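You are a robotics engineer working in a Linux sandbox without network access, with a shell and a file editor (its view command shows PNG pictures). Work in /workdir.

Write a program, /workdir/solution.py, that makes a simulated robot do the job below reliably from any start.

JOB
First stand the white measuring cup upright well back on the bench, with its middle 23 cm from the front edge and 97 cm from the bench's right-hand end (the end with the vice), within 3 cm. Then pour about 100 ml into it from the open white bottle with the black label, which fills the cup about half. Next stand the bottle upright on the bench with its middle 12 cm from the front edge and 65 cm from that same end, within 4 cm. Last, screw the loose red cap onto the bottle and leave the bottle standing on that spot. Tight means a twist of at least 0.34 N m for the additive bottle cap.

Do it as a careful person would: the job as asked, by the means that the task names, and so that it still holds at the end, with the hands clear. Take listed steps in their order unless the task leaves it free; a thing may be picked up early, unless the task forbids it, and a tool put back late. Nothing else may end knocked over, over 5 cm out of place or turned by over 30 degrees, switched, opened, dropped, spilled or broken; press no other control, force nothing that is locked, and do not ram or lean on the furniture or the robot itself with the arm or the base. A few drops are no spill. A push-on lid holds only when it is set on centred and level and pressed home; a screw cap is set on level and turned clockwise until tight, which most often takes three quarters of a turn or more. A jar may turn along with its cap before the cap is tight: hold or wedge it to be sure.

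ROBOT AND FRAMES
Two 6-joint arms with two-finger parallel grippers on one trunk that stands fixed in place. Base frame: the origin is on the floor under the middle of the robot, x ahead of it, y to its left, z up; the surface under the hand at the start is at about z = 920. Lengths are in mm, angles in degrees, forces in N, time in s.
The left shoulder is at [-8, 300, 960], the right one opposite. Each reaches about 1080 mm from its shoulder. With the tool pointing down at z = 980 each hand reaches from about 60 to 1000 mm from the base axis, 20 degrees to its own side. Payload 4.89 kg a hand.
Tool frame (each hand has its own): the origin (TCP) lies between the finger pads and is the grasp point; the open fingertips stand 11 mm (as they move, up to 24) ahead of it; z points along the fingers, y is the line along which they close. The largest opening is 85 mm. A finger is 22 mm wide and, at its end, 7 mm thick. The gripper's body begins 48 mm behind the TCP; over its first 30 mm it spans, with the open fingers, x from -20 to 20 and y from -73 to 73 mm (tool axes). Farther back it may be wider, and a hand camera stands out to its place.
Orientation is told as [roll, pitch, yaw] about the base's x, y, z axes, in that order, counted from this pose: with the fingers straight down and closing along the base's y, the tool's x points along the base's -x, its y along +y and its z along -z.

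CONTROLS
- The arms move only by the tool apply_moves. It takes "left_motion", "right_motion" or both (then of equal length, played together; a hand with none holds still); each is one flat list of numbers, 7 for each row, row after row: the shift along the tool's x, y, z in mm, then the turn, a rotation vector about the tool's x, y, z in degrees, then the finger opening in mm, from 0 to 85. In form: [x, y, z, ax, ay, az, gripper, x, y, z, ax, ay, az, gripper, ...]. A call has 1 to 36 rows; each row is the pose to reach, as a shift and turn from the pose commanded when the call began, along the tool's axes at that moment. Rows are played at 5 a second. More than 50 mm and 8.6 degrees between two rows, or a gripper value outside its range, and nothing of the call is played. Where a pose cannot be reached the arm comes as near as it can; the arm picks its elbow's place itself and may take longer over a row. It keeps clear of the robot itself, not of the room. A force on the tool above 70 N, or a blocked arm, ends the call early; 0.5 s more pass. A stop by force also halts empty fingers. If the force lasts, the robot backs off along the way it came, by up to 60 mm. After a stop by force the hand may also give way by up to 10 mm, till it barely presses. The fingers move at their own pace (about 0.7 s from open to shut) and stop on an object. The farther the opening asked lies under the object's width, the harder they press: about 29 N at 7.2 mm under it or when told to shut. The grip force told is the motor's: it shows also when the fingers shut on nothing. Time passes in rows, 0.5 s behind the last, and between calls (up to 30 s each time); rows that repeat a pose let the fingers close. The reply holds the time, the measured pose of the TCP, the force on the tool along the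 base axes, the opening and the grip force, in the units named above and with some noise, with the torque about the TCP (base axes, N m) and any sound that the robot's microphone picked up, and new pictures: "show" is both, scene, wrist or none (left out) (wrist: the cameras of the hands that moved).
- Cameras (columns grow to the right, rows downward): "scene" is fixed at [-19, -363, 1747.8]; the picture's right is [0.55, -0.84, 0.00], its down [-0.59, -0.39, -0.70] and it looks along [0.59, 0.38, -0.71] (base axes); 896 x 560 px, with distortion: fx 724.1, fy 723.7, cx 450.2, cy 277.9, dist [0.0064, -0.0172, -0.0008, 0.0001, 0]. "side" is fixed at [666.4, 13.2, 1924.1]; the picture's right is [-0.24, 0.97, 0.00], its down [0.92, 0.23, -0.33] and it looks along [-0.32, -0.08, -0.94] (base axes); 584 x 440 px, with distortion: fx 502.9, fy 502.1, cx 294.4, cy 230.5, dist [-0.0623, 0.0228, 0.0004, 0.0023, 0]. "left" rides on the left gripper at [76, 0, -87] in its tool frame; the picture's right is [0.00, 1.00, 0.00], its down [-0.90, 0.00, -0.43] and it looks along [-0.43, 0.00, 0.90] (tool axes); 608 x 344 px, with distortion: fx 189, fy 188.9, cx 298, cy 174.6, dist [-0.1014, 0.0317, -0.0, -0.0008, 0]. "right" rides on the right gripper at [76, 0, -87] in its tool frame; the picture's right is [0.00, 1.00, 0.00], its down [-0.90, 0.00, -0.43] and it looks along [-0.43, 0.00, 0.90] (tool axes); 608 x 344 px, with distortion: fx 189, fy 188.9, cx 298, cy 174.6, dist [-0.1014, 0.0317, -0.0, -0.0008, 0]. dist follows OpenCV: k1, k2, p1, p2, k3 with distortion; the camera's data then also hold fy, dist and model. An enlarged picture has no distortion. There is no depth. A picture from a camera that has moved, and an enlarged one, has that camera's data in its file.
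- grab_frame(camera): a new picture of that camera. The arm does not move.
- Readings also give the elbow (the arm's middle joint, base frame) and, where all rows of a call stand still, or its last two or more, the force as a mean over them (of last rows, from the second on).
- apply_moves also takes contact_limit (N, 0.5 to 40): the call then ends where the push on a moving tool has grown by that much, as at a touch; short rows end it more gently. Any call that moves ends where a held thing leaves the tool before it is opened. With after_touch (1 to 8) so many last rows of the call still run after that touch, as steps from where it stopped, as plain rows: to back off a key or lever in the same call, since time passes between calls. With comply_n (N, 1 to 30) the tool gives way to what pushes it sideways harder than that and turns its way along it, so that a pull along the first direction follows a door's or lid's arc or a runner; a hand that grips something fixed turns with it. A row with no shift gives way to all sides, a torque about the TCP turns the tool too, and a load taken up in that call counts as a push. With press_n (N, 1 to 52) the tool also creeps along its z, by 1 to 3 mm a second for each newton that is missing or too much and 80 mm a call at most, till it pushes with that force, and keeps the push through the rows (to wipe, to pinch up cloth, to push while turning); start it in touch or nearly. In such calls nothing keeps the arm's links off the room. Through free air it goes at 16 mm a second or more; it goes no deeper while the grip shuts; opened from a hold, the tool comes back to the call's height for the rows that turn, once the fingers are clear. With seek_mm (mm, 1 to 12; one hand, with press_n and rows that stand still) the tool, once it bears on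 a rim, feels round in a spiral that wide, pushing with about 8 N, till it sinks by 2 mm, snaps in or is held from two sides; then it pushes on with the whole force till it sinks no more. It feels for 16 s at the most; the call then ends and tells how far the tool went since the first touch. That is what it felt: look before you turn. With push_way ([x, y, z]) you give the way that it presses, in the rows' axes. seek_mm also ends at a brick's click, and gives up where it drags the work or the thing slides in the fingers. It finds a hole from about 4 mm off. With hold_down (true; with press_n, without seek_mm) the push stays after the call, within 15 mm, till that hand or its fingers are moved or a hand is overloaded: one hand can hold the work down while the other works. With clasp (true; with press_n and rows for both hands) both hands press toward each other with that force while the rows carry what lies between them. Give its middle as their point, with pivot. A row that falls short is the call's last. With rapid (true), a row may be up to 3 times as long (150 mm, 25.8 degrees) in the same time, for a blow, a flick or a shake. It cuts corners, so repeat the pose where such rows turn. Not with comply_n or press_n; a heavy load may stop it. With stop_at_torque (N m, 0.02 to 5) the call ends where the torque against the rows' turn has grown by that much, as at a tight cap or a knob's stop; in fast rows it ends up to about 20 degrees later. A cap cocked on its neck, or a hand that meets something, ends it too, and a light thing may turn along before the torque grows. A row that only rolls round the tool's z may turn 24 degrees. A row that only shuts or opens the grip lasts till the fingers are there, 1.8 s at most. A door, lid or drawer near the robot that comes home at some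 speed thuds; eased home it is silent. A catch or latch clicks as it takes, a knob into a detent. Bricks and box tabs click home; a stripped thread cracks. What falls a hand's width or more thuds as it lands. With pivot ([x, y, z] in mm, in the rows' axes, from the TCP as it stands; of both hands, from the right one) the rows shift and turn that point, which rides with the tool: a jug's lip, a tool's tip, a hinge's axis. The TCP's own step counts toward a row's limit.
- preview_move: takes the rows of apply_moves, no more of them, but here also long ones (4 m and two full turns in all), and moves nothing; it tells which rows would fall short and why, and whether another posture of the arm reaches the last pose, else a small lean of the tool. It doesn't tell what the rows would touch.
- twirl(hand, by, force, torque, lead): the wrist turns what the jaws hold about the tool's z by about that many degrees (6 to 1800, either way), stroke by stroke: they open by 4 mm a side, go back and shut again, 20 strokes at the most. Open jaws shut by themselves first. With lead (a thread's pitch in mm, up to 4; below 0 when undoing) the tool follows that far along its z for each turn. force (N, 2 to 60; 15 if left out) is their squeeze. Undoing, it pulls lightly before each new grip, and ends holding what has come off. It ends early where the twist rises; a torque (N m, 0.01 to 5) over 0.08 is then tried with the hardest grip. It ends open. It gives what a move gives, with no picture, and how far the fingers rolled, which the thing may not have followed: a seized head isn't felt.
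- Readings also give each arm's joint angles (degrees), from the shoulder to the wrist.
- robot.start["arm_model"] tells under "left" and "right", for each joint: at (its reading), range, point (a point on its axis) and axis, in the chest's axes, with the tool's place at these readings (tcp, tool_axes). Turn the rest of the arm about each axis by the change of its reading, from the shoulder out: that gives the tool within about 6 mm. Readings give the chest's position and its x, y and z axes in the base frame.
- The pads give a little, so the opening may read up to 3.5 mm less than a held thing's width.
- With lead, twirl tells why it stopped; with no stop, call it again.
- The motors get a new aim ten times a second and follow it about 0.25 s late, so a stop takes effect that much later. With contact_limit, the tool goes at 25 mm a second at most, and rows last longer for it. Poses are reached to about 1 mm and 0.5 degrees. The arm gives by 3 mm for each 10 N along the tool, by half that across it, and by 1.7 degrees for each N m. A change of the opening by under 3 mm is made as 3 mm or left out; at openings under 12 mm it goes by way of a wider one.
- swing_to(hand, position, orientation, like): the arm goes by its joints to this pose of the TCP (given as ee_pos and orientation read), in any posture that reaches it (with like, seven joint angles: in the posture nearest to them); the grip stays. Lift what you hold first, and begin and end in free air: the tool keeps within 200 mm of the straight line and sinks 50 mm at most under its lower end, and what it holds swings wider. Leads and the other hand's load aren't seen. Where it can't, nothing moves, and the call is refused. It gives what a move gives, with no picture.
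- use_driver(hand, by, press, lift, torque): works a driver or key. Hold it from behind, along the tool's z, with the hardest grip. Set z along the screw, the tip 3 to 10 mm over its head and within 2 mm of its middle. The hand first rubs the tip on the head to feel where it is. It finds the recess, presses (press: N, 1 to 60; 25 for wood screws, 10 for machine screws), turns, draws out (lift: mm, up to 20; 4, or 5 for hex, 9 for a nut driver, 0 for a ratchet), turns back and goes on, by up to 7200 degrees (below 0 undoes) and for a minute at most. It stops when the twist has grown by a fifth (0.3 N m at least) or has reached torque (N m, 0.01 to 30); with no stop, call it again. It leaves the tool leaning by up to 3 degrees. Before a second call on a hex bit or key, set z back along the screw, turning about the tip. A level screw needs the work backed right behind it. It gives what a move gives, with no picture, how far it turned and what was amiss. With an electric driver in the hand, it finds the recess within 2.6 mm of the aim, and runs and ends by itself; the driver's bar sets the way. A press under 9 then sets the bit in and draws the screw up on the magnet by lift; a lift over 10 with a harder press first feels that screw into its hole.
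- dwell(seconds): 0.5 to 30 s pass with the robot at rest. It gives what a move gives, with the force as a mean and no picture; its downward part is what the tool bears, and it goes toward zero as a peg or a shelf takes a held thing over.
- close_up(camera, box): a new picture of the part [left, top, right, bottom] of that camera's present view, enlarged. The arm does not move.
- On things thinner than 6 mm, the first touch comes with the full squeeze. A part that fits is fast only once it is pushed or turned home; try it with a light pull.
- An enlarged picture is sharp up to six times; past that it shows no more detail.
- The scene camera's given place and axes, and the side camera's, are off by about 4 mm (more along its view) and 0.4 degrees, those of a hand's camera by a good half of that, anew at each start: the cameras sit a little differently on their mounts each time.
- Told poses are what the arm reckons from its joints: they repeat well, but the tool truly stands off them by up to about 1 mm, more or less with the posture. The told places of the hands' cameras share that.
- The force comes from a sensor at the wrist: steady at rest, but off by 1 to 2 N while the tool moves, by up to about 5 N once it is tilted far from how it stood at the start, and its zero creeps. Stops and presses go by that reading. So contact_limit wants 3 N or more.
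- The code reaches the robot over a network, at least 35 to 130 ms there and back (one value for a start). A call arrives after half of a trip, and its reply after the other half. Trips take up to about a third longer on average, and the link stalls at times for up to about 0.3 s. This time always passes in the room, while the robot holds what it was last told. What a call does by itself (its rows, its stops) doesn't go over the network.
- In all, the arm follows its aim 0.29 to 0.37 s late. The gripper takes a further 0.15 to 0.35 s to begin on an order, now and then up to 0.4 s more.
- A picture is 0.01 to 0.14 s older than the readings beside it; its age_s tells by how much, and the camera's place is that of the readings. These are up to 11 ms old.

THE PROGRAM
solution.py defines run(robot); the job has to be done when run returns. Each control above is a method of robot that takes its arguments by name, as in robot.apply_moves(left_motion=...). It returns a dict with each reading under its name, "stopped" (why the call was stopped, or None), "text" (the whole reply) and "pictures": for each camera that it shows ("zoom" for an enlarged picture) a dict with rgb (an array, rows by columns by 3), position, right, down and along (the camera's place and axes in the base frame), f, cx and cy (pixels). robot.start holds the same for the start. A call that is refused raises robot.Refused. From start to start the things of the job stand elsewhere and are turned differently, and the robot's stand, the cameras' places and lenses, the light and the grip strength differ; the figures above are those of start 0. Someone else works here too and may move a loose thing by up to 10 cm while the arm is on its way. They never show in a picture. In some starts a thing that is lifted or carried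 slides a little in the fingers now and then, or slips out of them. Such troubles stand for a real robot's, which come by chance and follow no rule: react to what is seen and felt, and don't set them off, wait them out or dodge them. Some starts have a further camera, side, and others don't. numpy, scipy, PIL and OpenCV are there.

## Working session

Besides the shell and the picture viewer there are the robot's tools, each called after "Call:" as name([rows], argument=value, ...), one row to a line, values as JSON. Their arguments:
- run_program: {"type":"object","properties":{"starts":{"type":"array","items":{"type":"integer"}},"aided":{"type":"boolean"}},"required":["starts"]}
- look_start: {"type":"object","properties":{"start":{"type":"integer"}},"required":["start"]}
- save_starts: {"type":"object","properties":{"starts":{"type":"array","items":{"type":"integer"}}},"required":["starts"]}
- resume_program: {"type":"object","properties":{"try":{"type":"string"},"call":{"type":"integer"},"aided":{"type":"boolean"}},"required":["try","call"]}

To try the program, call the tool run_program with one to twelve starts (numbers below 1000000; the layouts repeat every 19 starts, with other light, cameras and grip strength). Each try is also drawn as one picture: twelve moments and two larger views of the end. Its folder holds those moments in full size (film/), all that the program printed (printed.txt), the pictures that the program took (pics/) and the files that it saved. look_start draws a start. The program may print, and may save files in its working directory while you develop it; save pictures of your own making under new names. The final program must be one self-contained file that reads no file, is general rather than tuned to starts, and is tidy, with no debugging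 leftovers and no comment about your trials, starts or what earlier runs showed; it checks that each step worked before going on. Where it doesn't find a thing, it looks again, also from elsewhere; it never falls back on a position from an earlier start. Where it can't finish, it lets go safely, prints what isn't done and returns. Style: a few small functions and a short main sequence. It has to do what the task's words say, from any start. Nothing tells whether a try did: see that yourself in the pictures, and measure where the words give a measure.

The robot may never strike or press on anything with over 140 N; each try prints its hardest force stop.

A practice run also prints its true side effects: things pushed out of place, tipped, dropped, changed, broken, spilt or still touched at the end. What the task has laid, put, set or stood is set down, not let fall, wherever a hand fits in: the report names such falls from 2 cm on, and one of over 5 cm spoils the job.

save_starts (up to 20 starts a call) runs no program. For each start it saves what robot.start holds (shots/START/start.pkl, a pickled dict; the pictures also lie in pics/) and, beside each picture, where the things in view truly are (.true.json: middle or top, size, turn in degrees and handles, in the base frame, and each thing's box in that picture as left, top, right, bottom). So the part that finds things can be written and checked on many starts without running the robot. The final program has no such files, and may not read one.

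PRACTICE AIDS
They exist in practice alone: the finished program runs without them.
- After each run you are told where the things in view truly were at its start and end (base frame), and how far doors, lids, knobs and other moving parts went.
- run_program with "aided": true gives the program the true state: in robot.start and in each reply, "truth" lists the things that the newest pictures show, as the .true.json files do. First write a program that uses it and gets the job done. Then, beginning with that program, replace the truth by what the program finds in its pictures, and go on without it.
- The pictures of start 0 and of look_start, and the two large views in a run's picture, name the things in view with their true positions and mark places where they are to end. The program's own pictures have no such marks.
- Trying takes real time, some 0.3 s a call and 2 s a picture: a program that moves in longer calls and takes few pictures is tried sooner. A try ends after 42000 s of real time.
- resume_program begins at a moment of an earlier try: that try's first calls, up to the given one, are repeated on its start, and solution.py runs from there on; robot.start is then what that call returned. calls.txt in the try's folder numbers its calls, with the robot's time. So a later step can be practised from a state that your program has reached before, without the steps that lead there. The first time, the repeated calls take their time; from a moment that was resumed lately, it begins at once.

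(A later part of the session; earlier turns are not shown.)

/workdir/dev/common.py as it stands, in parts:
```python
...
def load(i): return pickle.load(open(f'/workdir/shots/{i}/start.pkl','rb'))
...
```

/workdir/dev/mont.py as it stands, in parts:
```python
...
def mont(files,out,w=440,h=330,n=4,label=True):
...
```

View /workdir/runs/021_start104/film.png

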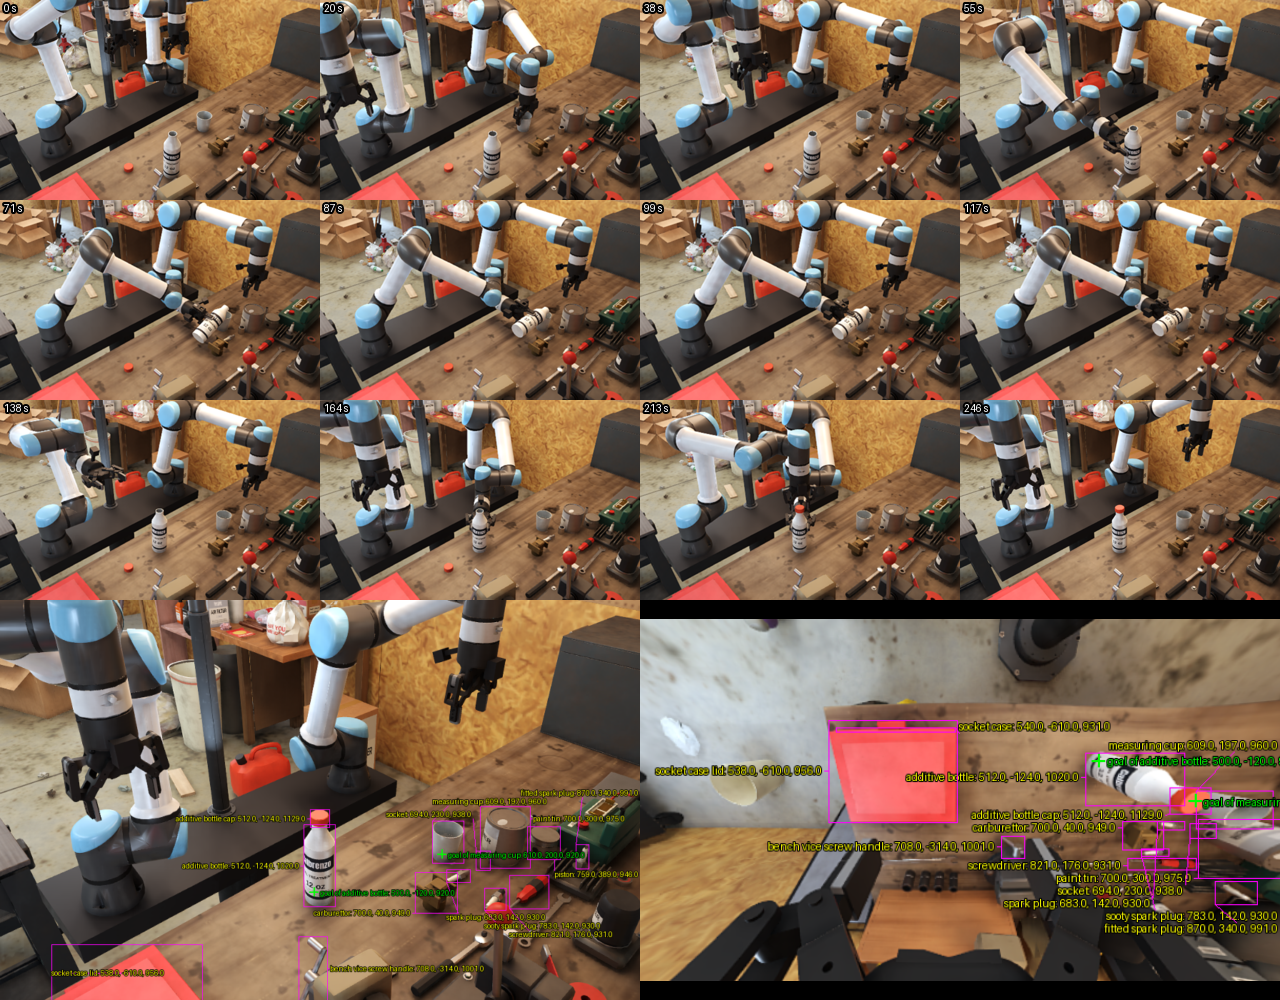

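```bash
cd /workdir; cat dev/mont.py; for s in 104 105 106 107 108 109; do ls runs/021_start$s/pics | grep -c zoom.png; done; ls runs/021_start104/pics | sed -n 1,200p | tr '\n' ' ' | cut -c1-1500; grep -n twirl runs/021_start10*/calls.txt
```

```text
import sys,cv2,numpy as np
def mont(files,out,w=440,h=330,n=4,label=True):
    ims=[]
    for f in files:
        im=cv2.imread(f) if isinstance(f,str) else f
        s=min(w/im.shape[1],h/im.shape[0]); im=cv2.resize(im,None,fx=s,fy=s,interpolation=cv2.INTER_AREA if s<1 else cv2.INTER_CUBIC)
        c=np.zeros((h,w,3),np.uint8); c[:im.shape[0],:im.shape[1]]=im[:h,:w]
        if isinstance(f,str) and label: cv2.putText(c,f.split('/')[-1][:-4],(3,14),0,.5,(0,255,0),1)
        ims.append(c)
    while len(ims)%n: ims.append(np.zeros_like(ims[0]))
    cv2.imwrite(out,np.vstack([np.hstack(ims[i:i+n]) for i in range(0,len(ims),n)]))
if __name__=='__main__':
    mont(sys.argv[4:],'/workdir/pics/m.png',*map(int,sys.argv[1:4]))
58
42
44
44
41
41
000_left.json 000_left.png 000_right.json 000_right.png 000_scene.json 000_scene.png 000_side.json 000_side.png 002_right.json 002_right.png 004_right.json 004_right.png 007_left.json 007_left.png 009_left.json 009_left.png 012_left.json 012_left.png 014_left.json 014_left.png 016_left.json 016_left.png 018_left.json 018_left.png 021_left.json 021_left.png 024_left.json 024_left.png 027_left.json 027_left.png 029_left.json 029_left.png 034_left.json 034_left.png 037_zoom.json 037_zoom.png 044_right.json 044_right.png 046_right.json 046_right.png 048_right.json 048_right.png 051_right.json 051_right.png 054_right.json 054_right.png 057_right.json 057_right.png 059_right.json 059_right.png 061_right.json 061_right.png 064_right.json 064_right.png 065_zoom.json 065_zoom.png 067_right.json 067_right.png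 068_zoom.json 068_zoom.png 070_right.json 070_right.png 071_zoom.json 071_zoom.png 074_right.json 074_right.png 075_zoom.json 075_zoom.png 077_right.json 077_right.png 078_zoom.json 078_zoom.png 080_right.json 080_right.png 081_zoom.json 081_zoom.png 083_right.json 083_right.png 084_zoom.json 084_zoom.png 086_right.json 086_right.png 087_zoom.json 087_zoom.png 090_right.json 090_right.png 091_zoom.json 091_zoom.png 093_right.json 093_right.png 094_zoom.json 094_zoom.png 096_right.json 096_right.png 097_zoom.json 097_zoom.png 099_right.json 099_right.png 100_zoom.json 100_zoom.png 103_right.json 103_right.png 104_zoom.json 104_zoom.png 106_right.json 106_right.png 107_zoom.json 107
runs/021_start104/calls.txt:253:253 213.5 s twirl
runs/021_start105/calls.txt:199:199 205.0 s twirl
runs/021_start106/calls.txt:211:211 200.4 s twirl
runs/021_start107/calls.txt:205:205 187.0 s twirl
runs/021_start108/calls.txt:196:196 190.8 s twirl
runs/021_start109/calls.txt:200:200 208.7 s twirl
```

```bash
cd /workdir; cat > dev/lastcup.py <<'EOF'
import sys, glob, json, os
import numpy as np
sys.path.insert(0, '/workdir/dev')
from mont import mont
import cv2
ims = []
for d in sys.argv[1:]:
    zs = sorted(glob.glob(d + '/pics/*_zoom.json'))
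    pos = [np.array(json.load(open(z))['position']) for z in zs]
    idx = [i for i, p in enumerate(pos) if p[1] > 200]
    im = cv2.imread(zs[idx[-1]][:-4] + 'png')
    im = cv2.resize(im, (320, 320)); cv2.putText(im, d.split('start')[-1] + ' ' + ''.join(l.split('about')[-1].strip() for l in open(d + '/printed.txt') if 'holds' in l), (3, 16), 0, .6, (0, 255, 0), 2)
    ims.append(im)
mont(ims, '/workdir/pics/m.png', 320, 320, min(len(ims), 4 if len(ims) > 6 else 3))
EOF
python3 dev/lastcup.py runs/021_start*; cat runs/021_start104/printed.txt
```

```text
the cup holds about 101 ml
the job is done
```

View /workdir/pics/m.png

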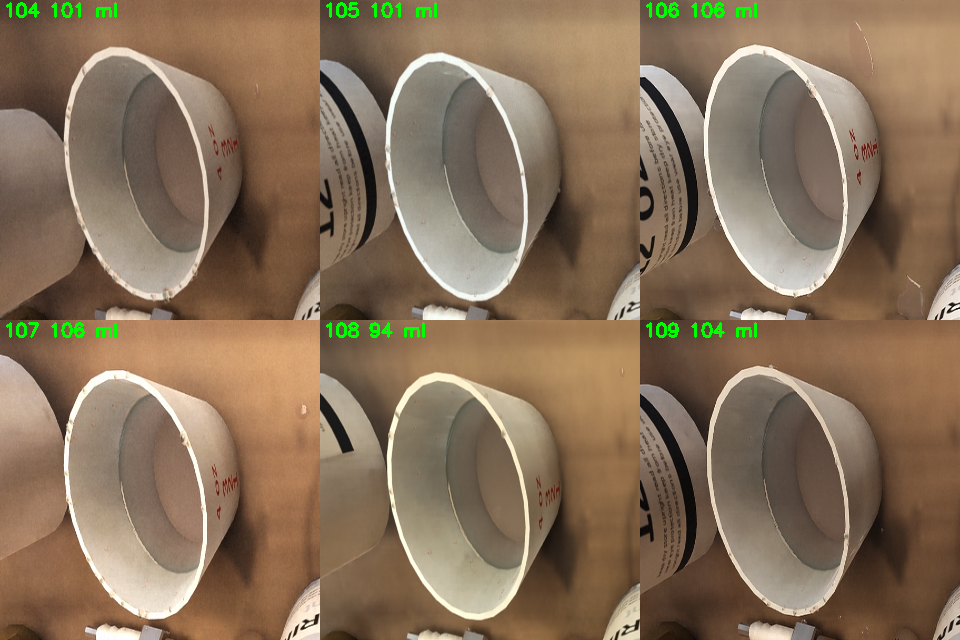

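```bash
cd /workdir; ls runs/021_start106/pics/*_zoom.png | sed -n 1,40p | xargs -n1 basename | tr '\n' ' '; python3 dev/mont.py 250 250 6 $(ls runs/021_start106/pics/*_zoom.png | sed -n 10,33p)
```

```text
040_zoom.png 067_zoom.png 071_zoom.png 074_zoom.png 077_zoom.png 080_zoom.png 083_zoom.png 087_zoom.png 090_zoom.png 093_zoom.png 096_zoom.png 100_zoom.png 103_zoom.png 106_zoom.png 109_zoom.png 112_zoom.png 116_zoom.png 119_zoom.png 122_zoom.png 125_zoom.png 129_zoom.png 132_zoom.png 135_zoom.png 138_zoom.png 141_zoom.png 145_zoom.png 148_zoom.png 151_zoom.png 154_zoom.png 158_zoom.png 161_zoom.png 164_zoom.png 167_zoom.png 170_zoom.png 174_zoom.png 176_zoom.png 214_zoom.png 216_zoom.png 224_zoom.png 227_zoom.png 
```

View /workdir/pics/m.png

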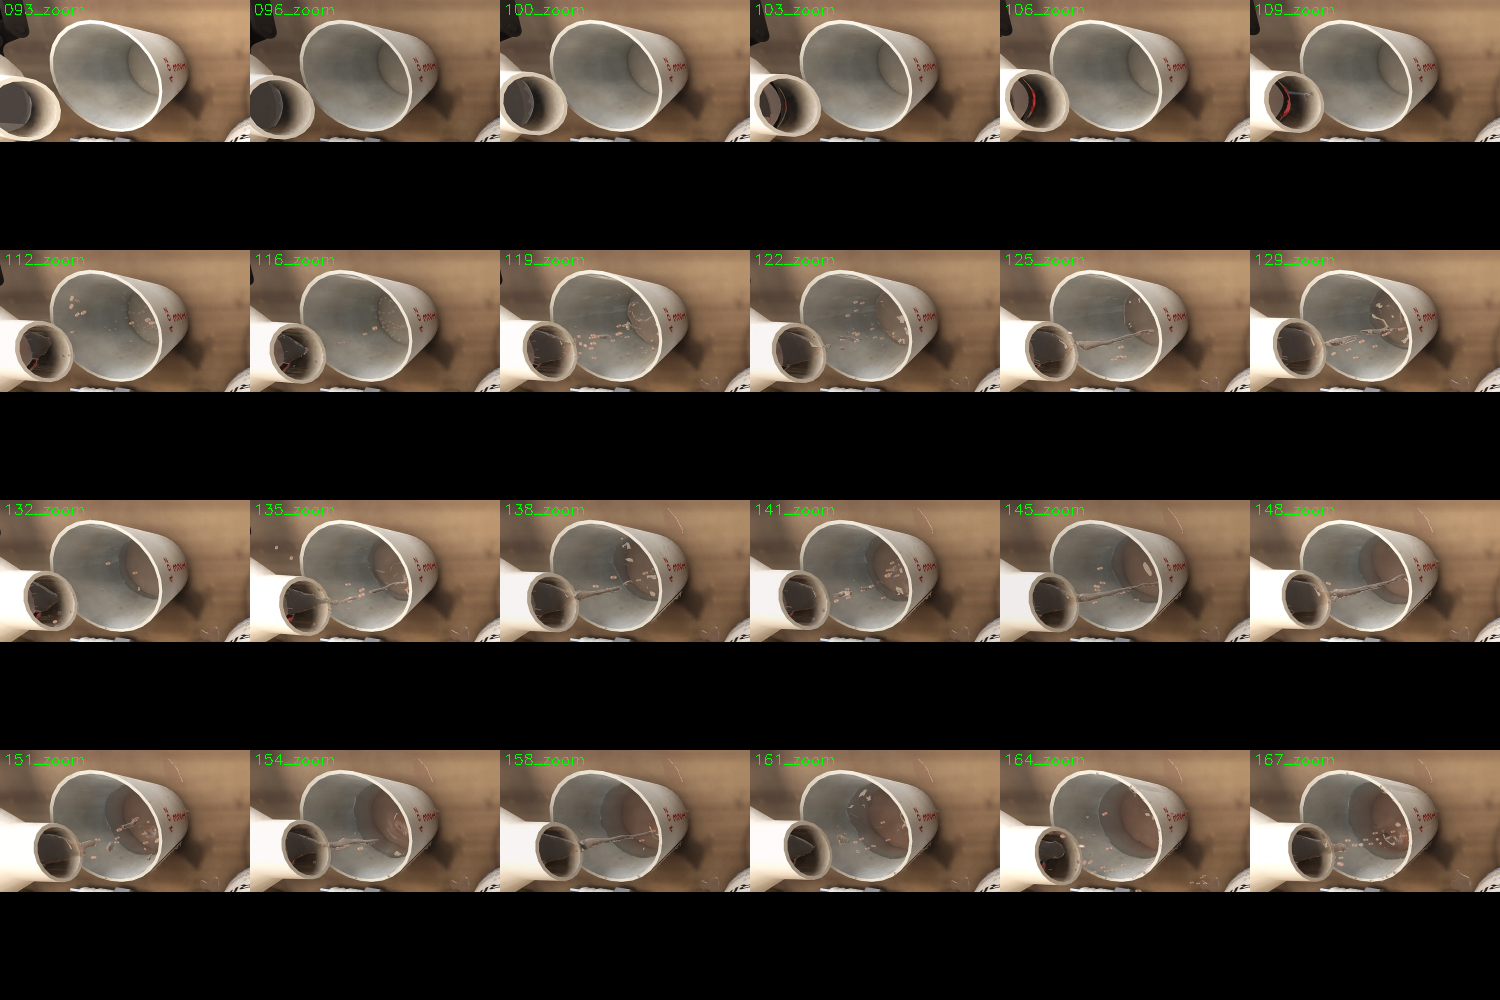

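Call:
run_program(starts=[110,111,112,113,114,115,116,117,118,119,120,121])

```text
start 110: the program ran to its end; ended at 227 s after 216 calls; force stops 0; side effects: none; picture: runs/022_start110/film.png
truly, at the start (base frame, mm): measuring cup middle [497.0, 62.0, 960.0], turned 102.0 degrees; long workbench top [830.0, 450.0, 920.0], turned 180.0 degrees; additive bottle middle [596.0, -278.0, 1020.0], turned 24.0 degrees; additive bottle cap middle [520.0, -300.0, 929.0], turned 180.0 degrees; carburettor middle [700.0, 40.0, 949.0], turned -90.0 degrees; bench vice screw handle middle [708.0, -314.0, 1001.0], turned to 840.0 degrees (shut 0.0, open 4800.0); spark plug middle [683.0, 142.0, 930.0], turned -100.0 degrees
truly, at the end (base frame, mm): measuring cup middle [609.0, 198.0, 960.0], turned 103.0 degrees; long workbench top [830.0, 450.0, 920.0], turned 180.0 degrees; additive bottle middle [497.0, -122.0, 1020.0], turned 30.0 degrees; paint tin middle [700.0, 300.0, 975.0], turned -90.0 degrees; socket case lid middle [538.0, -610.0, 956.0], turned to -0.0 degrees (shut 0.0, open 115.0); socket middle [694.0, 230.0, 938.0], turned -88.0 degrees; additive bottle cap middle [497.0, -122.0, 1129.0], turned -86.0 degrees; spark plug middle [683.0, 142.0, 930.0], turned -100.0 degrees; carburettor middle [700.0, 40.0, 949.0], turned -90.0 degrees; socket case middle [540.0, -610.0, 931.0], turned -90.0 degrees; sooty spark plug middle [783.0, 141.0, 930.0], turned -85.0 degrees; socket middle [693.0, 381.0, 937.0], turned -86.0 degrees; bench vice screw handle middle [708.0, -314.0, 1001.0], turned to 840.0 degrees (shut 0.0, open 4800.0); screwdriver middle [821.0, 175.0, 931.0], turned -93.0 degrees; piston middle [759.0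, 389.0, 946.0], turned -92.0 degrees; fitted spark plug middle [870.0, 340.0, 991.0], turned -176.0 degrees
truly, parts that move: bench vice screw handle turns from 0 (shut) to 4800 (open) degrees: 840 at the start, 840 to 840 on the way, 840 at the end; bench vice jaw slides from 0 (shut) to 80 (open) mm: 14 at the start, 14 to 14 on the way, 14 at the end; chain splitter lever turns from 0 (shut) to 70 (open) degrees: -0 at the start, -0 to -0 on the way, -0 at the end; chain splitter ram slides from 0 (shut) to 28 (open) mm: -0 at the start, -0 to -0 on the way, -0 at the end; socket case lid turns from 0 (shut) to 115 (open) degrees: -0 at the start, -0 to -0 on the way, -0 at the end; spark test button slides from 0 (shut) to 5 (open) mm: -0 at the start, -0 to -0 on the way, -0 at the end
the cup holds about 99 ml
the job is done

start 111: the program ran to its end; ended at 271 s after 261 calls; force stops 0; side effects: none; picture: runs/022_start111/film.png
truly, at the start (base frame, mm): measuring cup middle [462.0, -173.0, 960.0], turned 10.0 degrees; long workbench top [830.0, 450.0, 920.0], turned -180.0 degrees; additive bottle middle [701.0, -402.0, 1020.0], turned -18.0 degrees; socket case lid middle [538.0, -610.0, 956.0], turned to -0.0 degrees (shut 0.0, open 115.0); additive bottle cap middle [520.0, -300.0, 929.0], turned 180.0 degrees; socket case middle [540.0, -610.0, 931.0], turned -90.0 degrees; carburettor middle [700.0, 40.0, 949.0], turned -90.0 degrees
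truly, at the end (base frame, mm): measuring cup middle [608.0, 203.0, 960.0], turned 13.0 degrees; long workbench top [830.0, 450.0, 920.0], turned -180.0 degrees; additive bottle middle [499.0, -119.0, 1020.0], turned -30.0 degrees; paint tin middle [700.0, 300.0, 975.0], turned -90.0 degrees; socket case lid middle [538.0, -610.0, 956.0], turned to -0.0 degrees (shut 0.0, open 115.0); socket middle [694.0, 230.0, 938.0], turned -88.0 degrees; additive bottle cap middle [499.0, -119.0, 1130.0], turned -99.0 degrees; spark plug middle [683.0, 142.0, 930.0], turned -100.0 degrees; carburettor middle [700.0, 40.0, 949.0], turned -90.0 degrees; socket case middle [540.0, -610.0, 931.0], turned -90.0 degrees; sooty spark plug middle [783.0, 142.0, 930.0], turned -85.0 degrees; socket middle [693.0, 381.0, 937.0], turned -86.0 degrees; bench vice screw handle middle [708.0, -314.0, 1001.0], turned to 840.0 degrees (shut 0.0, open 4800.0); screwdriver middle [821.0, 176.0, 931.0], turned -93.0 degrees; piston middle [759.0, 389.0, 946.0], turned -92.0 degrees; fitted spark plug middle [870.0, 340.0, 991.0], turned -176.0 degrees
truly, parts that move: socket case lid turns from 0 (shut) to 115 (open) degrees: -0 at the start, -0 to -0 on the way, -0 at the end; bench vice screw handle turns from 0 (shut) to 4800 (open) degrees: 840 at the start, 840 to 840 on the way, 840 at the end; bench vice jaw slides from 0 (shut) to 80 (open) mm: 14 at the start, 14 to 14 on the way, 14 at the end; chain splitter lever turns from 0 (shut) to 70 (open) degrees: -0 at the start, -0 to -0 on the way, -0 at the end; chain splitter ram slides from 0 (shut) to 28 (open) mm: -0 at the start, -0 to -0 on the way, -0 at the end; spark test button slides from 0 (shut) to 5 (open) mm: -0 at the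 start, -0 to -0 on the way, -0 at the end
the left hand cannot get at the cup
the cup holds about 94 ml
the job is done

start 112: the program ran to its end; ended at 233 s after 210 calls; force stops 0; side effects: none; picture: runs/022_start112/film.png
truly, at the start (base frame, mm): measuring cup middle [575.0, 186.0, 960.0], turned 104.0 degrees; long workbench top [830.0, 450.0, 920.0], turned -180.0 degrees; additive bottle middle [495.0, -213.0, 1020.0], turned -121.0 degrees; additive bottle cap middle [520.0, -300.0, 929.0], turned 180.0 degrees
truly, at the end (base frame, mm): measuring cup middle [609.0, 198.0, 960.0], turned 105.0 degrees; long workbench top [830.0, 450.0, 920.0], turned -180.0 degrees; additive bottle middle [499.0, -120.0, 1020.0], turned -121.0 degrees; paint tin middle [700.0, 300.0, 975.0], turned -90.0 degrees; socket case lid middle [538.0, -610.0, 956.0], turned to -0.0 degrees (shut 0.0, open 115.0); additive bottle cap middle [499.0, -120.0, 1129.0], turned -88.0 degrees; socket middle [694.0, 230.0, 938.0], turned -88.0 degrees; spark plug middle [683.0, 142.0, 930.0], turned -100.0 degrees; carburettor middle [700.0, 40.0, 949.0], turned -90.0 degrees; socket case middle [540.0, -610.0, 931.0], turned -90.0 degrees; sooty spark plug middle [783.0, 142.0, 930.0], turned -85.0 degrees; bench vice screw handle middle [708.0, -314.0, 1001.0], turned to 840.0 degrees (shut 0.0, open 4800.0); socket middle [693.0, 381.0, 937.0], turned -86.0 degrees; screwdriver middle [821.0, 176.0, 931.0], turned -93.0 degrees; piston middle [759.0, 389.0, 946.0], turned -92.0 degrees; fitted spark plug middle [870.0, 340.0, 991.0], turned -176.0 degrees
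truly, parts that move: bench vice screw handle turns from 0 (shut) to 4800 (open) degrees: 840 at the start, 840 to 840 on the way, 840 at the end; bench vice jaw slides from 0 (shut) to 80 (open) mm: 14 at the start, 14 to 14 on the way, 14 at the end; chain splitter lever turns from 0 (shut) to 70 (open) degrees: -0 at the start, -0 to -0 on the way, -0 at the end; chain splitter ram slides from 0 (shut) to 28 (open) mm: -0 at the start, -0 to -0 on the way, -0 at the end; socket case lid turns from 0 (shut) to 115 (open) degrees: -0 at the start, -0 to -0 on the way, -0 at the end; spark test button slides from 0 (shut) to 5 (open) mm: -0 at the start, -0 to -0 on the way, -0 at the end
the cup holds about 99 ml
the job is done

start 113: the program ran to its end; ended at 221 s after 219 calls; force stops 0; side effects: none; picture: runs/022_start113/film.png
truly, at the start (base frame, mm): measuring cup middle [441.0, 236.0, 960.0], turned 83.0 degrees; long workbench top [830.0, 450.0, 920.0], turned 180.0 degrees; additive bottle middle [660.0, -95.0, 1020.0], turned -13.0 degrees; additive bottle cap middle [520.0, -300.0, 929.0], turned 180.0 degrees; bench vice screw handle middle [708.0, -314.0, 1001.0], turned to 840.0 degrees (shut 0.0, open 4800.0)
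truly, at the end (base frame, mm): measuring cup middle [610.0, 198.0, 960.0], turned 83.0 degrees; long workbench top [830.0, 450.0, 920.0], turned 180.0 degrees; additive bottle middle [507.0, -122.0, 1020.0], turned -30.0 degrees; paint tin middle [700.0, 300.0, 975.0], turned -90.0 degrees; socket case lid middle [538.0, -610.0, 956.0], turned to -0.0 degrees (shut 0.0, open 115.0); socket middle [694.0, 230.0, 938.0], turned -88.0 degrees; additive bottle cap middle [507.0, -122.0, 1130.0], turned -100.0 degrees; spark plug middle [683.0, 142.0, 930.0], turned -100.0 degrees; carburettor middle [700.0, 40.0, 949.0], turned -90.0 degrees; socket case middle [540.0, -610.0, 931.0], turned -90.0 degrees; sooty spark plug middle [783.0, 141.0, 930.0], turned -85.0 degrees; socket middle [693.0, 381.0, 937.0], turned -86.0 degrees; bench vice screw handle middle [708.0, -314.0, 1001.0], turned to 840.0 degrees (shut 0.0, open 4800.0); screwdriver middle [821.0, 175.0, 931.0], turned -93.0 degrees; piston middle [759.0, 389.0, 946.0], turned -92.0 degrees; fitted spark plug middle [870.0, 340.0, 991.0], turned -176.0 degrees
truly, parts that move: bench vice screw handle turns from 0 (shut) to 4800 (open) degrees: 840 at the start, 840 to 840 on the way, 840 at the end; bench vice jaw slides from 0 (shut) to 80 (open) mm: 14 at the start, 14 to 14 on the way, 14 at the end; chain splitter lever turns from 0 (shut) to 70 (open) degrees: -0 at the start, -0 to -0 on the way, -0 at the end; chain splitter ram slides from 0 (shut) to 28 (open) mm: -0 at the start, -0 to -0 on the way, -0 at the end; socket case lid turns from 0 (shut) to 115 (open) degrees: -0 at the start, -0 to -0 on the way, -0 at the end; spark test button slides from 0 (shut) to 5 (open) mm: -0 at the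 start, -0 to -0 on the way, -0 at the end
the cup holds about 94 ml
the job is done

start 114: the program ran to its end; ended at 258 s after 254 calls; force stops 0; side effects: none; picture: runs/022_start114/film.png
truly, at the start (base frame, mm): measuring cup middle [464.0, -206.0, 960.0], turned -5.0 degrees; additive bottle middle [573.0, 9.0, 1020.0], turned -48.0 degrees; additive bottle cap middle [520.0, -300.0, 929.0], turned 180.0 degrees
truly, at the end (base frame, mm): measuring cup middle [609.0, 196.0, 960.0], turned -12.0 degrees; long workbench top [830.0, 450.0, 920.0], turned 180.0 degrees; additive bottle middle [504.0, -123.0, 1020.0], turned -51.0 degrees; paint tin middle [700.0, 300.0, 975.0], turned -90.0 degrees; additive bottle cap middle [504.0, -123.0, 1130.0], turned -93.0 degrees; socket case lid middle [538.0, -610.0, 956.0], turned to -0.0 degrees (shut 0.0, open 115.0); socket middle [694.0, 230.0, 938.0], turned -88.0 degrees; spark plug middle [683.0, 142.0, 930.0], turned -100.0 degrees; carburettor middle [700.0, 40.0, 949.0], turned -90.0 degrees; socket case middle [540.0, -610.0, 931.0], turned -90.0 degrees; sooty spark plug middle [783.0, 141.0, 930.0], turned -85.0 degrees; bench vice screw handle middle [708.0, -314.0, 1001.0], turned to 840.0 degrees (shut 0.0, open 4800.0); socket middle [693.0, 381.0, 937.0], turned -86.0 degrees; screwdriver middle [821.0, 175.0, 931.0], turned -93.0 degrees; piston middle [759.0, 389.0, 946.0], turned -92.0 degrees; fitted spark plug middle [870.0, 340.0, 991.0], turned -176.0 degrees
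truly, parts that move: bench vice screw handle turns from 0 (shut) to 4800 (open) degrees: 840 at the start, 840 to 840 on the way, 840 at the end; bench vice jaw slides from 0 (shut) to 80 (open) mm: 14 at the start, 14 to 14 on the way, 14 at the end; chain splitter lever turns from 0 (shut) to 70 (open) degrees: -0 at the start, -0 to -0 on the way, -0 at the end; chain splitter ram slides from 0 (shut) to 28 (open) mm: -0 at the start, -0 to -0 on the way, -0 at the end; socket case lid turns from 0 (shut) to 115 (open) degrees: -0 at the start, -0 to -0 on the way, -0 at the end; spark test button slides from 0 (shut) to 5 (open) mm: -0 at the start, -0 to -0 on the way, -0 at the end
the bottle slipped in the fingers
the bottle slipped in the fingers
the cup holds about 99 ml
the job is done

start 115: the program ran to its end; ended at 223 s after 206 calls; force stops 0; side effects: none; picture: runs/022_start115/film.png
truly, at the start (base frame, mm): measuring cup middle [508.0, 94.0, 960.0], turned 92.0 degrees; long workbench top [830.0, 450.0, 920.0], turned 180.0 degrees; additive bottle middle [569.0, -84.0, 1020.0], turned -35.0 degrees; additive bottle cap middle [520.0, -300.0, 929.0], turned 180.0 degrees
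truly, at the end (base frame, mm): measuring cup middle [609.0, 198.0, 960.0], turned 92.0 degrees; long workbench top [830.0, 450.0, 920.0], turned 180.0 degrees; additive bottle middle [504.0, -125.0, 1020.0], turned -41.0 degrees; paint tin middle [700.0, 300.0, 975.0], turned -90.0 degrees; socket case lid middle [538.0, -610.0, 956.0], turned to -0.0 degrees (shut 0.0, open 115.0); socket middle [694.0, 230.0, 938.0], turned -88.0 degrees; spark plug middle [683.0, 142.0, 930.0], turned -100.0 degrees; additive bottle cap middle [504.0, -125.0, 1130.0], turned -93.0 degrees; carburettor middle [700.0, 40.0, 949.0], turned -90.0 degrees; socket case middle [540.0, -610.0, 931.0], turned -90.0 degrees; sooty spark plug middle [783.0, 141.0, 930.0], turned -85.0 degrees; socket middle [693.0, 381.0, 937.0], turned -86.0 degrees; bench vice screw handle middle [708.0, -314.0, 1001.0], turned to 840.0 degrees (shut 0.0, open 4800.0); screwdriver middle [821.0, 175.0, 931.0], turned -93.0 degrees; piston middle [759.0, 389.0, 946.0], turned -92.0 degrees; fitted spark plug middle [870.0, 340.0, 991.0], turned -176.0 degrees
truly, parts that move: bench vice screw handle turns from 0 (shut) to 4800 (open) degrees: 840 at the start, 840 to 840 on the way, 840 at the end; bench vice jaw slides from 0 (shut) to 80 (open) mm: 14 at the start, 14 to 14 on the way, 14 at the end; chain splitter lever turns from 0 (shut) to 70 (open) degrees: -0 at the start, -0 to -0 on the way, -0 at the end; chain splitter ram slides from 0 (shut) to 28 (open) mm: -0 at the start, -0 to -0 on the way, -0 at the end; socket case lid turns from 0 (shut) to 115 (open) degrees: -0 at the start, -0 to -0 on the way, -0 at the end; spark test button slides from 0 (shut) to 5 (open) mm: -0 at the start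, -0 to -0 on the way, -0 at the end
the cup holds about 94 ml
the job is done

start 116: the program ran to its end; ended at 228 s after 225 calls; force stops 0; side effects: none; picture: runs/022_start116/film.png
truly, at the start (base frame, mm): measuring cup middle [520.0, 210.0, 960.0], turned 99.0 degrees; long workbench top [830.0, 450.0, 920.0], turned 180.0 degrees; additive bottle middle [529.0, -128.0, 1020.0], turned -79.0 degrees; additive bottle cap middle [520.0, -300.0, 929.0], turned 180.0 degrees; bench vice screw handle middle [708.0, -314.0, 1001.0], turned to 840.0 degrees (shut 0.0, open 4800.0); carburettor middle [700.0, 40.0, 949.0], turned -90.0 degrees; bench vice jaw middle [785.0, -320.0, 999.0], slid to 14.0 (shut 0.0, open 80.0); piece of chain middle [760.0, -200.0, 925.0], turned -95.0 degrees
truly, at the end (base frame, mm): measuring cup middle [607.0, 200.0, 960.0], turned 102.0 degrees; long workbench top [830.0, 450.0, 920.0], turned 180.0 degrees; additive bottle middle [500.0, -122.0, 1020.0], turned -90.0 degrees; paint tin middle [700.0, 300.0, 975.0], turned -90.0 degrees; socket case lid middle [538.0, -610.0, 956.0], turned to -0.0 degrees (shut 0.0, open 115.0); socket middle [694.0, 230.0, 938.0], turned -88.0 degrees; additive bottle cap middle [500.0, -122.0, 1130.0], turned -98.0 degrees; spark plug middle [683.0, 142.0, 930.0], turned -100.0 degrees; carburettor middle [700.0, 40.0, 949.0], turned -90.0 degrees; socket case middle [540.0, -610.0, 931.0], turned -90.0 degrees; sooty spark plug middle [783.0, 141.0, 930.0], turned -85.0 degrees; socket middle [693.0, 381.0, 937.0], turned -86.0 degrees; bench vice screw handle middle [708.0, -314.0, 1001.0], turned to 840.0 degrees (shut 0.0, open 4800.0); screwdriver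 middle [821.0, 175.0, 931.0], turned -93.0 degrees; piston middle [759.0, 389.0, 946.0], turned -92.0 degrees; fitted spark plug middle [870.0, 340.0, 991.0], turned -176.0 degrees
truly, parts that move: bench vice screw handle turns from 0 (shut) to 4800 (open) degrees: 840 at the start, 840 to 840 on the way, 840 at the end; bench vice jaw slides from 0 (shut) to 80 (open) mm: 14 at the start, 14 to 14 on the way, 14 at the end; chain splitter lever turns from 0 (shut) to 70 (open) degrees: -0 at the start, -0 to -0 on the way, -0 at the end; chain splitter ram slides from 0 (shut) to 28 (open) mm: -0 at the start, -0 to -0 on the way, -0 at the end; socket case lid turns from 0 (shut) to 115 (open) degrees: -0 at the start, -0 to -0 on the way, -0 at the end; spark test button slides from 0 (shut) to 5 (open) mm: -0 at the start, -0 to -0 on the way, -0 at the end
the cup holds about 104 ml
the job is done

start 117: the program ran to its end; ended at 248 s after 255 calls; force stops 0; side effects: none; picture: runs/022_start117/film.png
truly, at the start (base frame, mm): measuring cup middle [553.0, -225.0, 960.0], turned 78.0 degrees; long workbench top [830.0, 450.0, 920.0], turned -180.0 degrees; additive bottle middle [741.0, -47.0, 1020.0], turned 89.0 degrees; spark plug middle [683.0, 142.0, 930.0], turned -100.0 degrees; carburettor middle [700.0, 40.0, 949.0], turned -90.0 degrees; paint tin middle [700.0, 300.0, 975.0], turned -90.0 degrees; socket middle [694.0, 230.0, 938.0], turned -88.0 degrees; additive bottle cap middle [520.0, -300.0, 929.0], turned 180.0 degrees; sooty spark plug middle [783.0, 142.0, 930.0], turned -85.0 degrees; socket middle [693.0, 381.0, 937.0], turned -86.0 degrees
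truly, at the end (base frame, mm): measuring cup middle [608.0, 199.0, 960.0], turned 75.0 degrees; long workbench top [830.0, 450.0, 920.0], turned -180.0 degrees; additive bottle middle [500.0, -124.0, 1020.0], turned 90.0 degrees; paint tin middle [700.0, 300.0, 975.0], turned -90.0 degrees; socket case lid middle [538.0, -610.0, 956.0], turned to -0.0 degrees (shut 0.0, open 115.0); socket middle [694.0, 230.0, 938.0], turned -88.0 degrees; additive bottle cap middle [500.0, -124.0, 1129.0], turned -89.0 degrees; spark plug middle [683.0, 142.0, 930.0], turned -100.0 degrees; carburettor middle [700.0, 40.0, 949.0], turned -90.0 degrees; socket case middle [540.0, -610.0, 931.0], turned -90.0 degrees; sooty spark plug middle [783.0, 142.0, 930.0], turned -85.0 degrees; socket middle [693.0, 381.0, 937.0], turned -86.0 degrees; bench vice screw handle middle [708.0, -314.0, 1001.0], turned to 840.0 degrees (shut 0.0, open 4800.0); screwdriver middle [821.0, 176.0, 931.0], turned -93.0 degrees; piston middle [759.0, 389.0, 946.0], turned -92.0 degrees; fitted spark plug middle [870.0, 340.0, 991.0], turned -176.0 degrees
truly, parts that move: bench vice screw handle turns from 0 (shut) to 4800 (open) degrees: 840 at the start, 840 to 840 on the way, 840 at the end; bench vice jaw slides from 0 (shut) to 80 (open) mm: 14 at the start, 14 to 14 on the way, 14 at the end; chain splitter lever turns from 0 (shut) to 70 (open) degrees: -0 at the start, -0 to -0 on the way, -0 at the end; chain splitter ram slides from 0 (shut) to 28 (open) mm: -0 at the start, -0 to -0 on the way, -0 at the end; socket case lid turns from 0 (shut) to 115 (open) degrees: -0 at the start, -0 to -0 on the way, -0 at the end; spark test button slides from 0 (shut) to 5 (open) mm: -0 at the start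, -0 to -0 on the way, -0 at the end
the cup holds about 101 ml
the job is done

start 118: the program ran to its end; ended at 230 s after 224 calls; force stops 0; side effects: none; picture: runs/022_start118/film.png
truly, at the start (base frame, mm): measuring cup middle [673.0, -51.0, 960.0], turned 9.0 degrees; long workbench top [830.0, 450.0, 920.0], turned 180.0 degrees; additive bottle middle [568.0, -224.0, 1020.0], turned -107.0 degrees
truly, at the end (base frame, mm): measuring cup middle [609.0, 199.0, 960.0], turned 10.0 degrees; long workbench top [830.0, 450.0, 920.0], turned 180.0 degrees; additive bottle middle [498.0, -120.0, 1020.0], turned -120.0 degrees; paint tin middle [700.0, 300.0, 975.0], turned -90.0 degrees; socket case lid middle [538.0, -610.0, 956.0], turned to -0.0 degrees (shut 0.0, open 115.0); socket middle [694.0, 230.0, 938.0], turned -88.0 degrees; additive bottle cap middle [498.0, -120.0, 1130.0], turned -98.0 degrees; spark plug middle [683.0, 142.0, 930.0], turned -100.0 degrees; carburettor middle [700.0, 40.0, 949.0], turned -90.0 degrees; socket case middle [540.0, -610.0, 931.0], turned -90.0 degrees; sooty spark plug middle [783.0, 141.0, 930.0], turned -85.0 degrees; socket middle [693.0, 381.0, 937.0], turned -86.0 degrees; bench vice screw handle middle [708.0, -314.0, 1001.0], turned to 840.0 degrees (shut 0.0, open 4800.0); screwdriver middle [821.0, 175.0, 931.0], turned -93.0 degrees; piston middle [759.0, 389.0, 946.0], turned -92.0 degrees; fitted spark plug middle [870.0, 340.0, 991.0], turned -176.0 degrees
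truly, parts that move: bench vice screw handle turns from 0 (shut) to 4800 (open) degrees: 840 at the start, 840 to 840 on the way, 840 at the end; bench vice jaw slides from 0 (shut) to 80 (open) mm: 14 at the start, 14 to 14 on the way, 14 at the end; chain splitter lever turns from 0 (shut) to 70 (open) degrees: -0 at the start, -0 to -0 on the way, -0 at the end; chain splitter ram slides from 0 (shut) to 28 (open) mm: -0 at the start, -0 to -0 on the way, -0 at the end; socket case lid turns from 0 (shut) to 115 (open) degrees: -0 at the start, -0 to -0 on the way, -0 at the end; spark test button slides from 0 (shut) to 5 (open) mm: -0 at the start, -0 to -0 on the way, -0 at the end
the cup holds about 99 ml
the job is done

start 119: the program ran to its end; ended at 228 s after 228 calls; force stops 0; side effects: none; picture: runs/022_start119/film.png
truly, at the start (base frame, mm): measuring cup middle [611.0, 115.0, 960.0], turned 177.0 degrees; additive bottle middle [577.0, -229.0, 1020.0], turned -5.0 degrees; carburettor middle [700.0, 40.0, 949.0], turned -90.0 degrees; spark plug middle [683.0, 142.0, 930.0], turned -100.0 degrees; additive bottle cap middle [520.0, -300.0, 929.0], turned 180.0 degrees
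truly, at the end (base frame, mm): measuring cup middle [609.0, 196.0, 960.0], turned 177.0 degrees; long workbench top [830.0, 450.0, 920.0], turned 180.0 degrees; additive bottle middle [506.0, -124.0, 1020.0], turned -4.0 degrees; paint tin middle [700.0, 300.0, 975.0], turned -90.0 degrees; socket case lid middle [538.0, -610.0, 956.0], turned to -0.0 degrees (shut 0.0, open 115.0); socket middle [694.0, 230.0, 938.0], turned -88.0 degrees; additive bottle cap middle [506.0, -124.0, 1129.0], turned -89.0 degrees; spark plug middle [683.0, 142.0, 930.0], turned -100.0 degrees; carburettor middle [700.0, 40.0, 949.0], turned -90.0 degrees; socket case middle [540.0, -610.0, 931.0], turned -90.0 degrees; sooty spark plug middle [783.0, 141.0, 930.0], turned -85.0 degrees; bench vice screw handle middle [708.0, -314.0, 1001.0], turned to 840.0 degrees (shut 0.0, open 4800.0); socket middle [693.0, 381.0, 937.0], turned -86.0 degrees; screwdriver middle [821.0, 175.0, 931.0], turned -93.0 degrees; piston middle [759.0, 389.0, 946.0], turned -92.0 degrees; fitted spark plug middle [870.0, 340.0, 991.0], turned -176.0 degrees
truly, parts that move: bench vice screw handle turns from 0 (shut) to 4800 (open) degrees: 840 at the start, 840 to 840 on the way, 840 at the end; bench vice jaw slides from 0 (shut) to 80 (open) mm: 14 at the start, 14 to 14 on the way, 14 at the end; chain splitter ram slides from 0 (shut) to 28 (open) mm: -0 at the start, -0 to -0 on the way, -0 at the end; chain splitter lever turns from 0 (shut) to 70 (open) degrees: -0 at the start, -0 to -0 on the way, -0 at the end; socket case lid turns from 0 (shut) to 115 (open) degrees: -0 at the start, -0 to -0 on the way, -0 at the end; spark test button slides from 0 (shut) to 5 (open) mm: -0 at the start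, -0 to -0 on the way, -0 at the end
the cup holds about 99 ml
the job is done

start 120: the program ran to its end; ended at 258 s after 308 calls; force stops 0; side effects: none; picture: runs/022_start120/film.png
truly, at the start (base frame, mm): measuring cup middle [520.0, 135.0, 960.0], turned 7.0 degrees; long workbench top [830.0, 450.0, 920.0], turned 180.0 degrees; additive bottle middle [537.0, -148.0, 1020.0], turned 118.0 degrees; carburettor middle [700.0, 40.0, 949.0], turned -90.0 degrees; spark plug middle [683.0, 142.0, 930.0], turned -100.0 degrees
truly, at the end (base frame, mm): measuring cup middle [609.0, 202.0, 960.0], turned 8.0 degrees; long workbench top [830.0, 450.0, 920.0], turned 180.0 degrees; additive bottle middle [503.0, -119.0, 1020.0], turned 119.0 degrees; paint tin middle [700.0, 300.0, 975.0], turned -90.0 degrees; socket case lid middle [538.0, -610.0, 956.0], turned to -0.0 degrees (shut 0.0, open 115.0); socket middle [694.0, 230.0, 938.0], turned -88.0 degrees; additive bottle cap middle [503.0, -119.0, 1129.0], turned -86.0 degrees; spark plug middle [683.0, 142.0, 930.0], turned -100.0 degrees; carburettor middle [700.0, 40.0, 949.0], turned -90.0 degrees; socket case middle [540.0, -610.0, 931.0], turned -90.0 degrees; sooty spark plug middle [783.0, 141.0, 930.0], turned -85.0 degrees; socket middle [693.0, 381.0, 937.0], turned -86.0 degrees; bench vice screw handle middle [708.0, -314.0, 1001.0], turned to 840.0 degrees (shut 0.0, open 4800.0); screwdriver middle [821.0, 175.0, 931.0], turned -93.0 degrees; piston middle [759.0, 389.0, 946.0], turned -92.0 degrees; fitted spark plug middle [870.0, 340.0, 991.0], turned -176.0 degrees
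truly, parts that move: bench vice screw handle turns from 0 (shut) to 4800 (open) degrees: 840 at the start, 840 to 840 on the way, 840 at the end; bench vice jaw slides from 0 (shut) to 80 (open) mm: 14 at the start, 14 to 14 on the way, 14 at the end; chain splitter lever turns from 0 (shut) to 70 (open) degrees: -0 at the start, -0 to -0 on the way, -0 at the end; chain splitter ram slides from 0 (shut) to 28 (open) mm: -0 at the start, -0 to -0 on the way, -0 at the end; socket case lid turns from 0 (shut) to 115 (open) degrees: -0 at the start, -0 to -0 on the way, -0 at the end; spark test button slides from 0 (shut) to 5 (open) mm: -0 at the start, -0 to -0 on the way, -0 at the end
the cup holds about 94 ml
the job is done

start 121: the program ran to its end; ended at 216 s after 223 calls; force stops 0; side effects: none; picture: runs/022_start121/film.png
truly, at the start (base frame, mm): measuring cup middle [586.0, -16.0, 960.0], turned -8.0 degrees; long workbench top [830.0, 450.0, 920.0], turned 180.0 degrees; additive bottle middle [574.0, -204.0, 1020.0], turned -46.0 degrees; additive bottle cap middle [520.0, -300.0, 929.0], turned 180.0 degrees; carburettor middle [700.0, 40.0, 949.0], turned -90.0 degrees; bench vice screw handle middle [708.0, -314.0, 1001.0], turned to 840.0 degrees (shut 0.0, open 4800.0); spark plug middle [683.0, 142.0, 930.0], turned -100.0 degrees
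truly, at the end (base frame, mm): measuring cup middle [607.0, 202.0, 960.0], turned -8.0 degrees; long workbench top [830.0, 450.0, 920.0], turned 180.0 degrees; additive bottle middle [498.0, -118.0, 1020.0], turned -52.0 degrees; paint tin middle [700.0, 300.0, 975.0], turned -90.0 degrees; socket case lid middle [538.0, -610.0, 956.0], turned to -0.0 degrees (shut 0.0, open 115.0); socket middle [694.0, 230.0, 938.0], turned -88.0 degrees; additive bottle cap middle [498.0, -118.0, 1130.0], turned -93.0 degrees; spark plug middle [683.0, 142.0, 930.0], turned -100.0 degrees; carburettor middle [700.0, 40.0, 949.0], turned -90.0 degrees; socket case middle [540.0, -610.0, 931.0], turned -90.0 degrees; sooty spark plug middle [783.0, 141.0, 930.0], turned -85.0 degrees; socket middle [693.0, 381.0, 937.0], turned -86.0 degrees; bench vice screw handle middle [708.0, -314.0, 1001.0], turned to 840.0 degrees (shut 0.0, open 4800.0); screwdriver middle [821.0, 175.0, 931.0], turned -93.0 degrees; piston middle [759.0, 389.0, 946.0], turned -92.0 degrees; fitted spark plug middle [870.0, 340.0, 991.0], turned -176.0 degrees
truly, parts that move: bench vice screw handle turns from 0 (shut) to 4800 (open) degrees: 840 at the start, 840 to 840 on the way, 840 at the end; bench vice jaw slides from 0 (shut) to 80 (open) mm: 14 at the start, 14 to 14 on the way, 14 at the end; chain splitter lever turns from 0 (shut) to 70 (open) degrees: -0 at the start, -0 to -0 on the way, -0 at the end; chain splitter ram slides from 0 (shut) to 28 (open) mm: -0 at the start, -0 to -0 on the way, -0 at the end; socket case lid turns from 0 (shut) to 115 (open) degrees: -0 at the start, -0 to -0 on the way, -0 at the end; spark test button slides from 0 (shut) to 5 (open) mm: -0 at the start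, -0 to -0 on the way, -0 at the end
the cup holds about 97 ml
the job is done
```

```bash
cd /workdir; python3 dev/lastcup.py runs/022_start*
```

```text
(no output)
```

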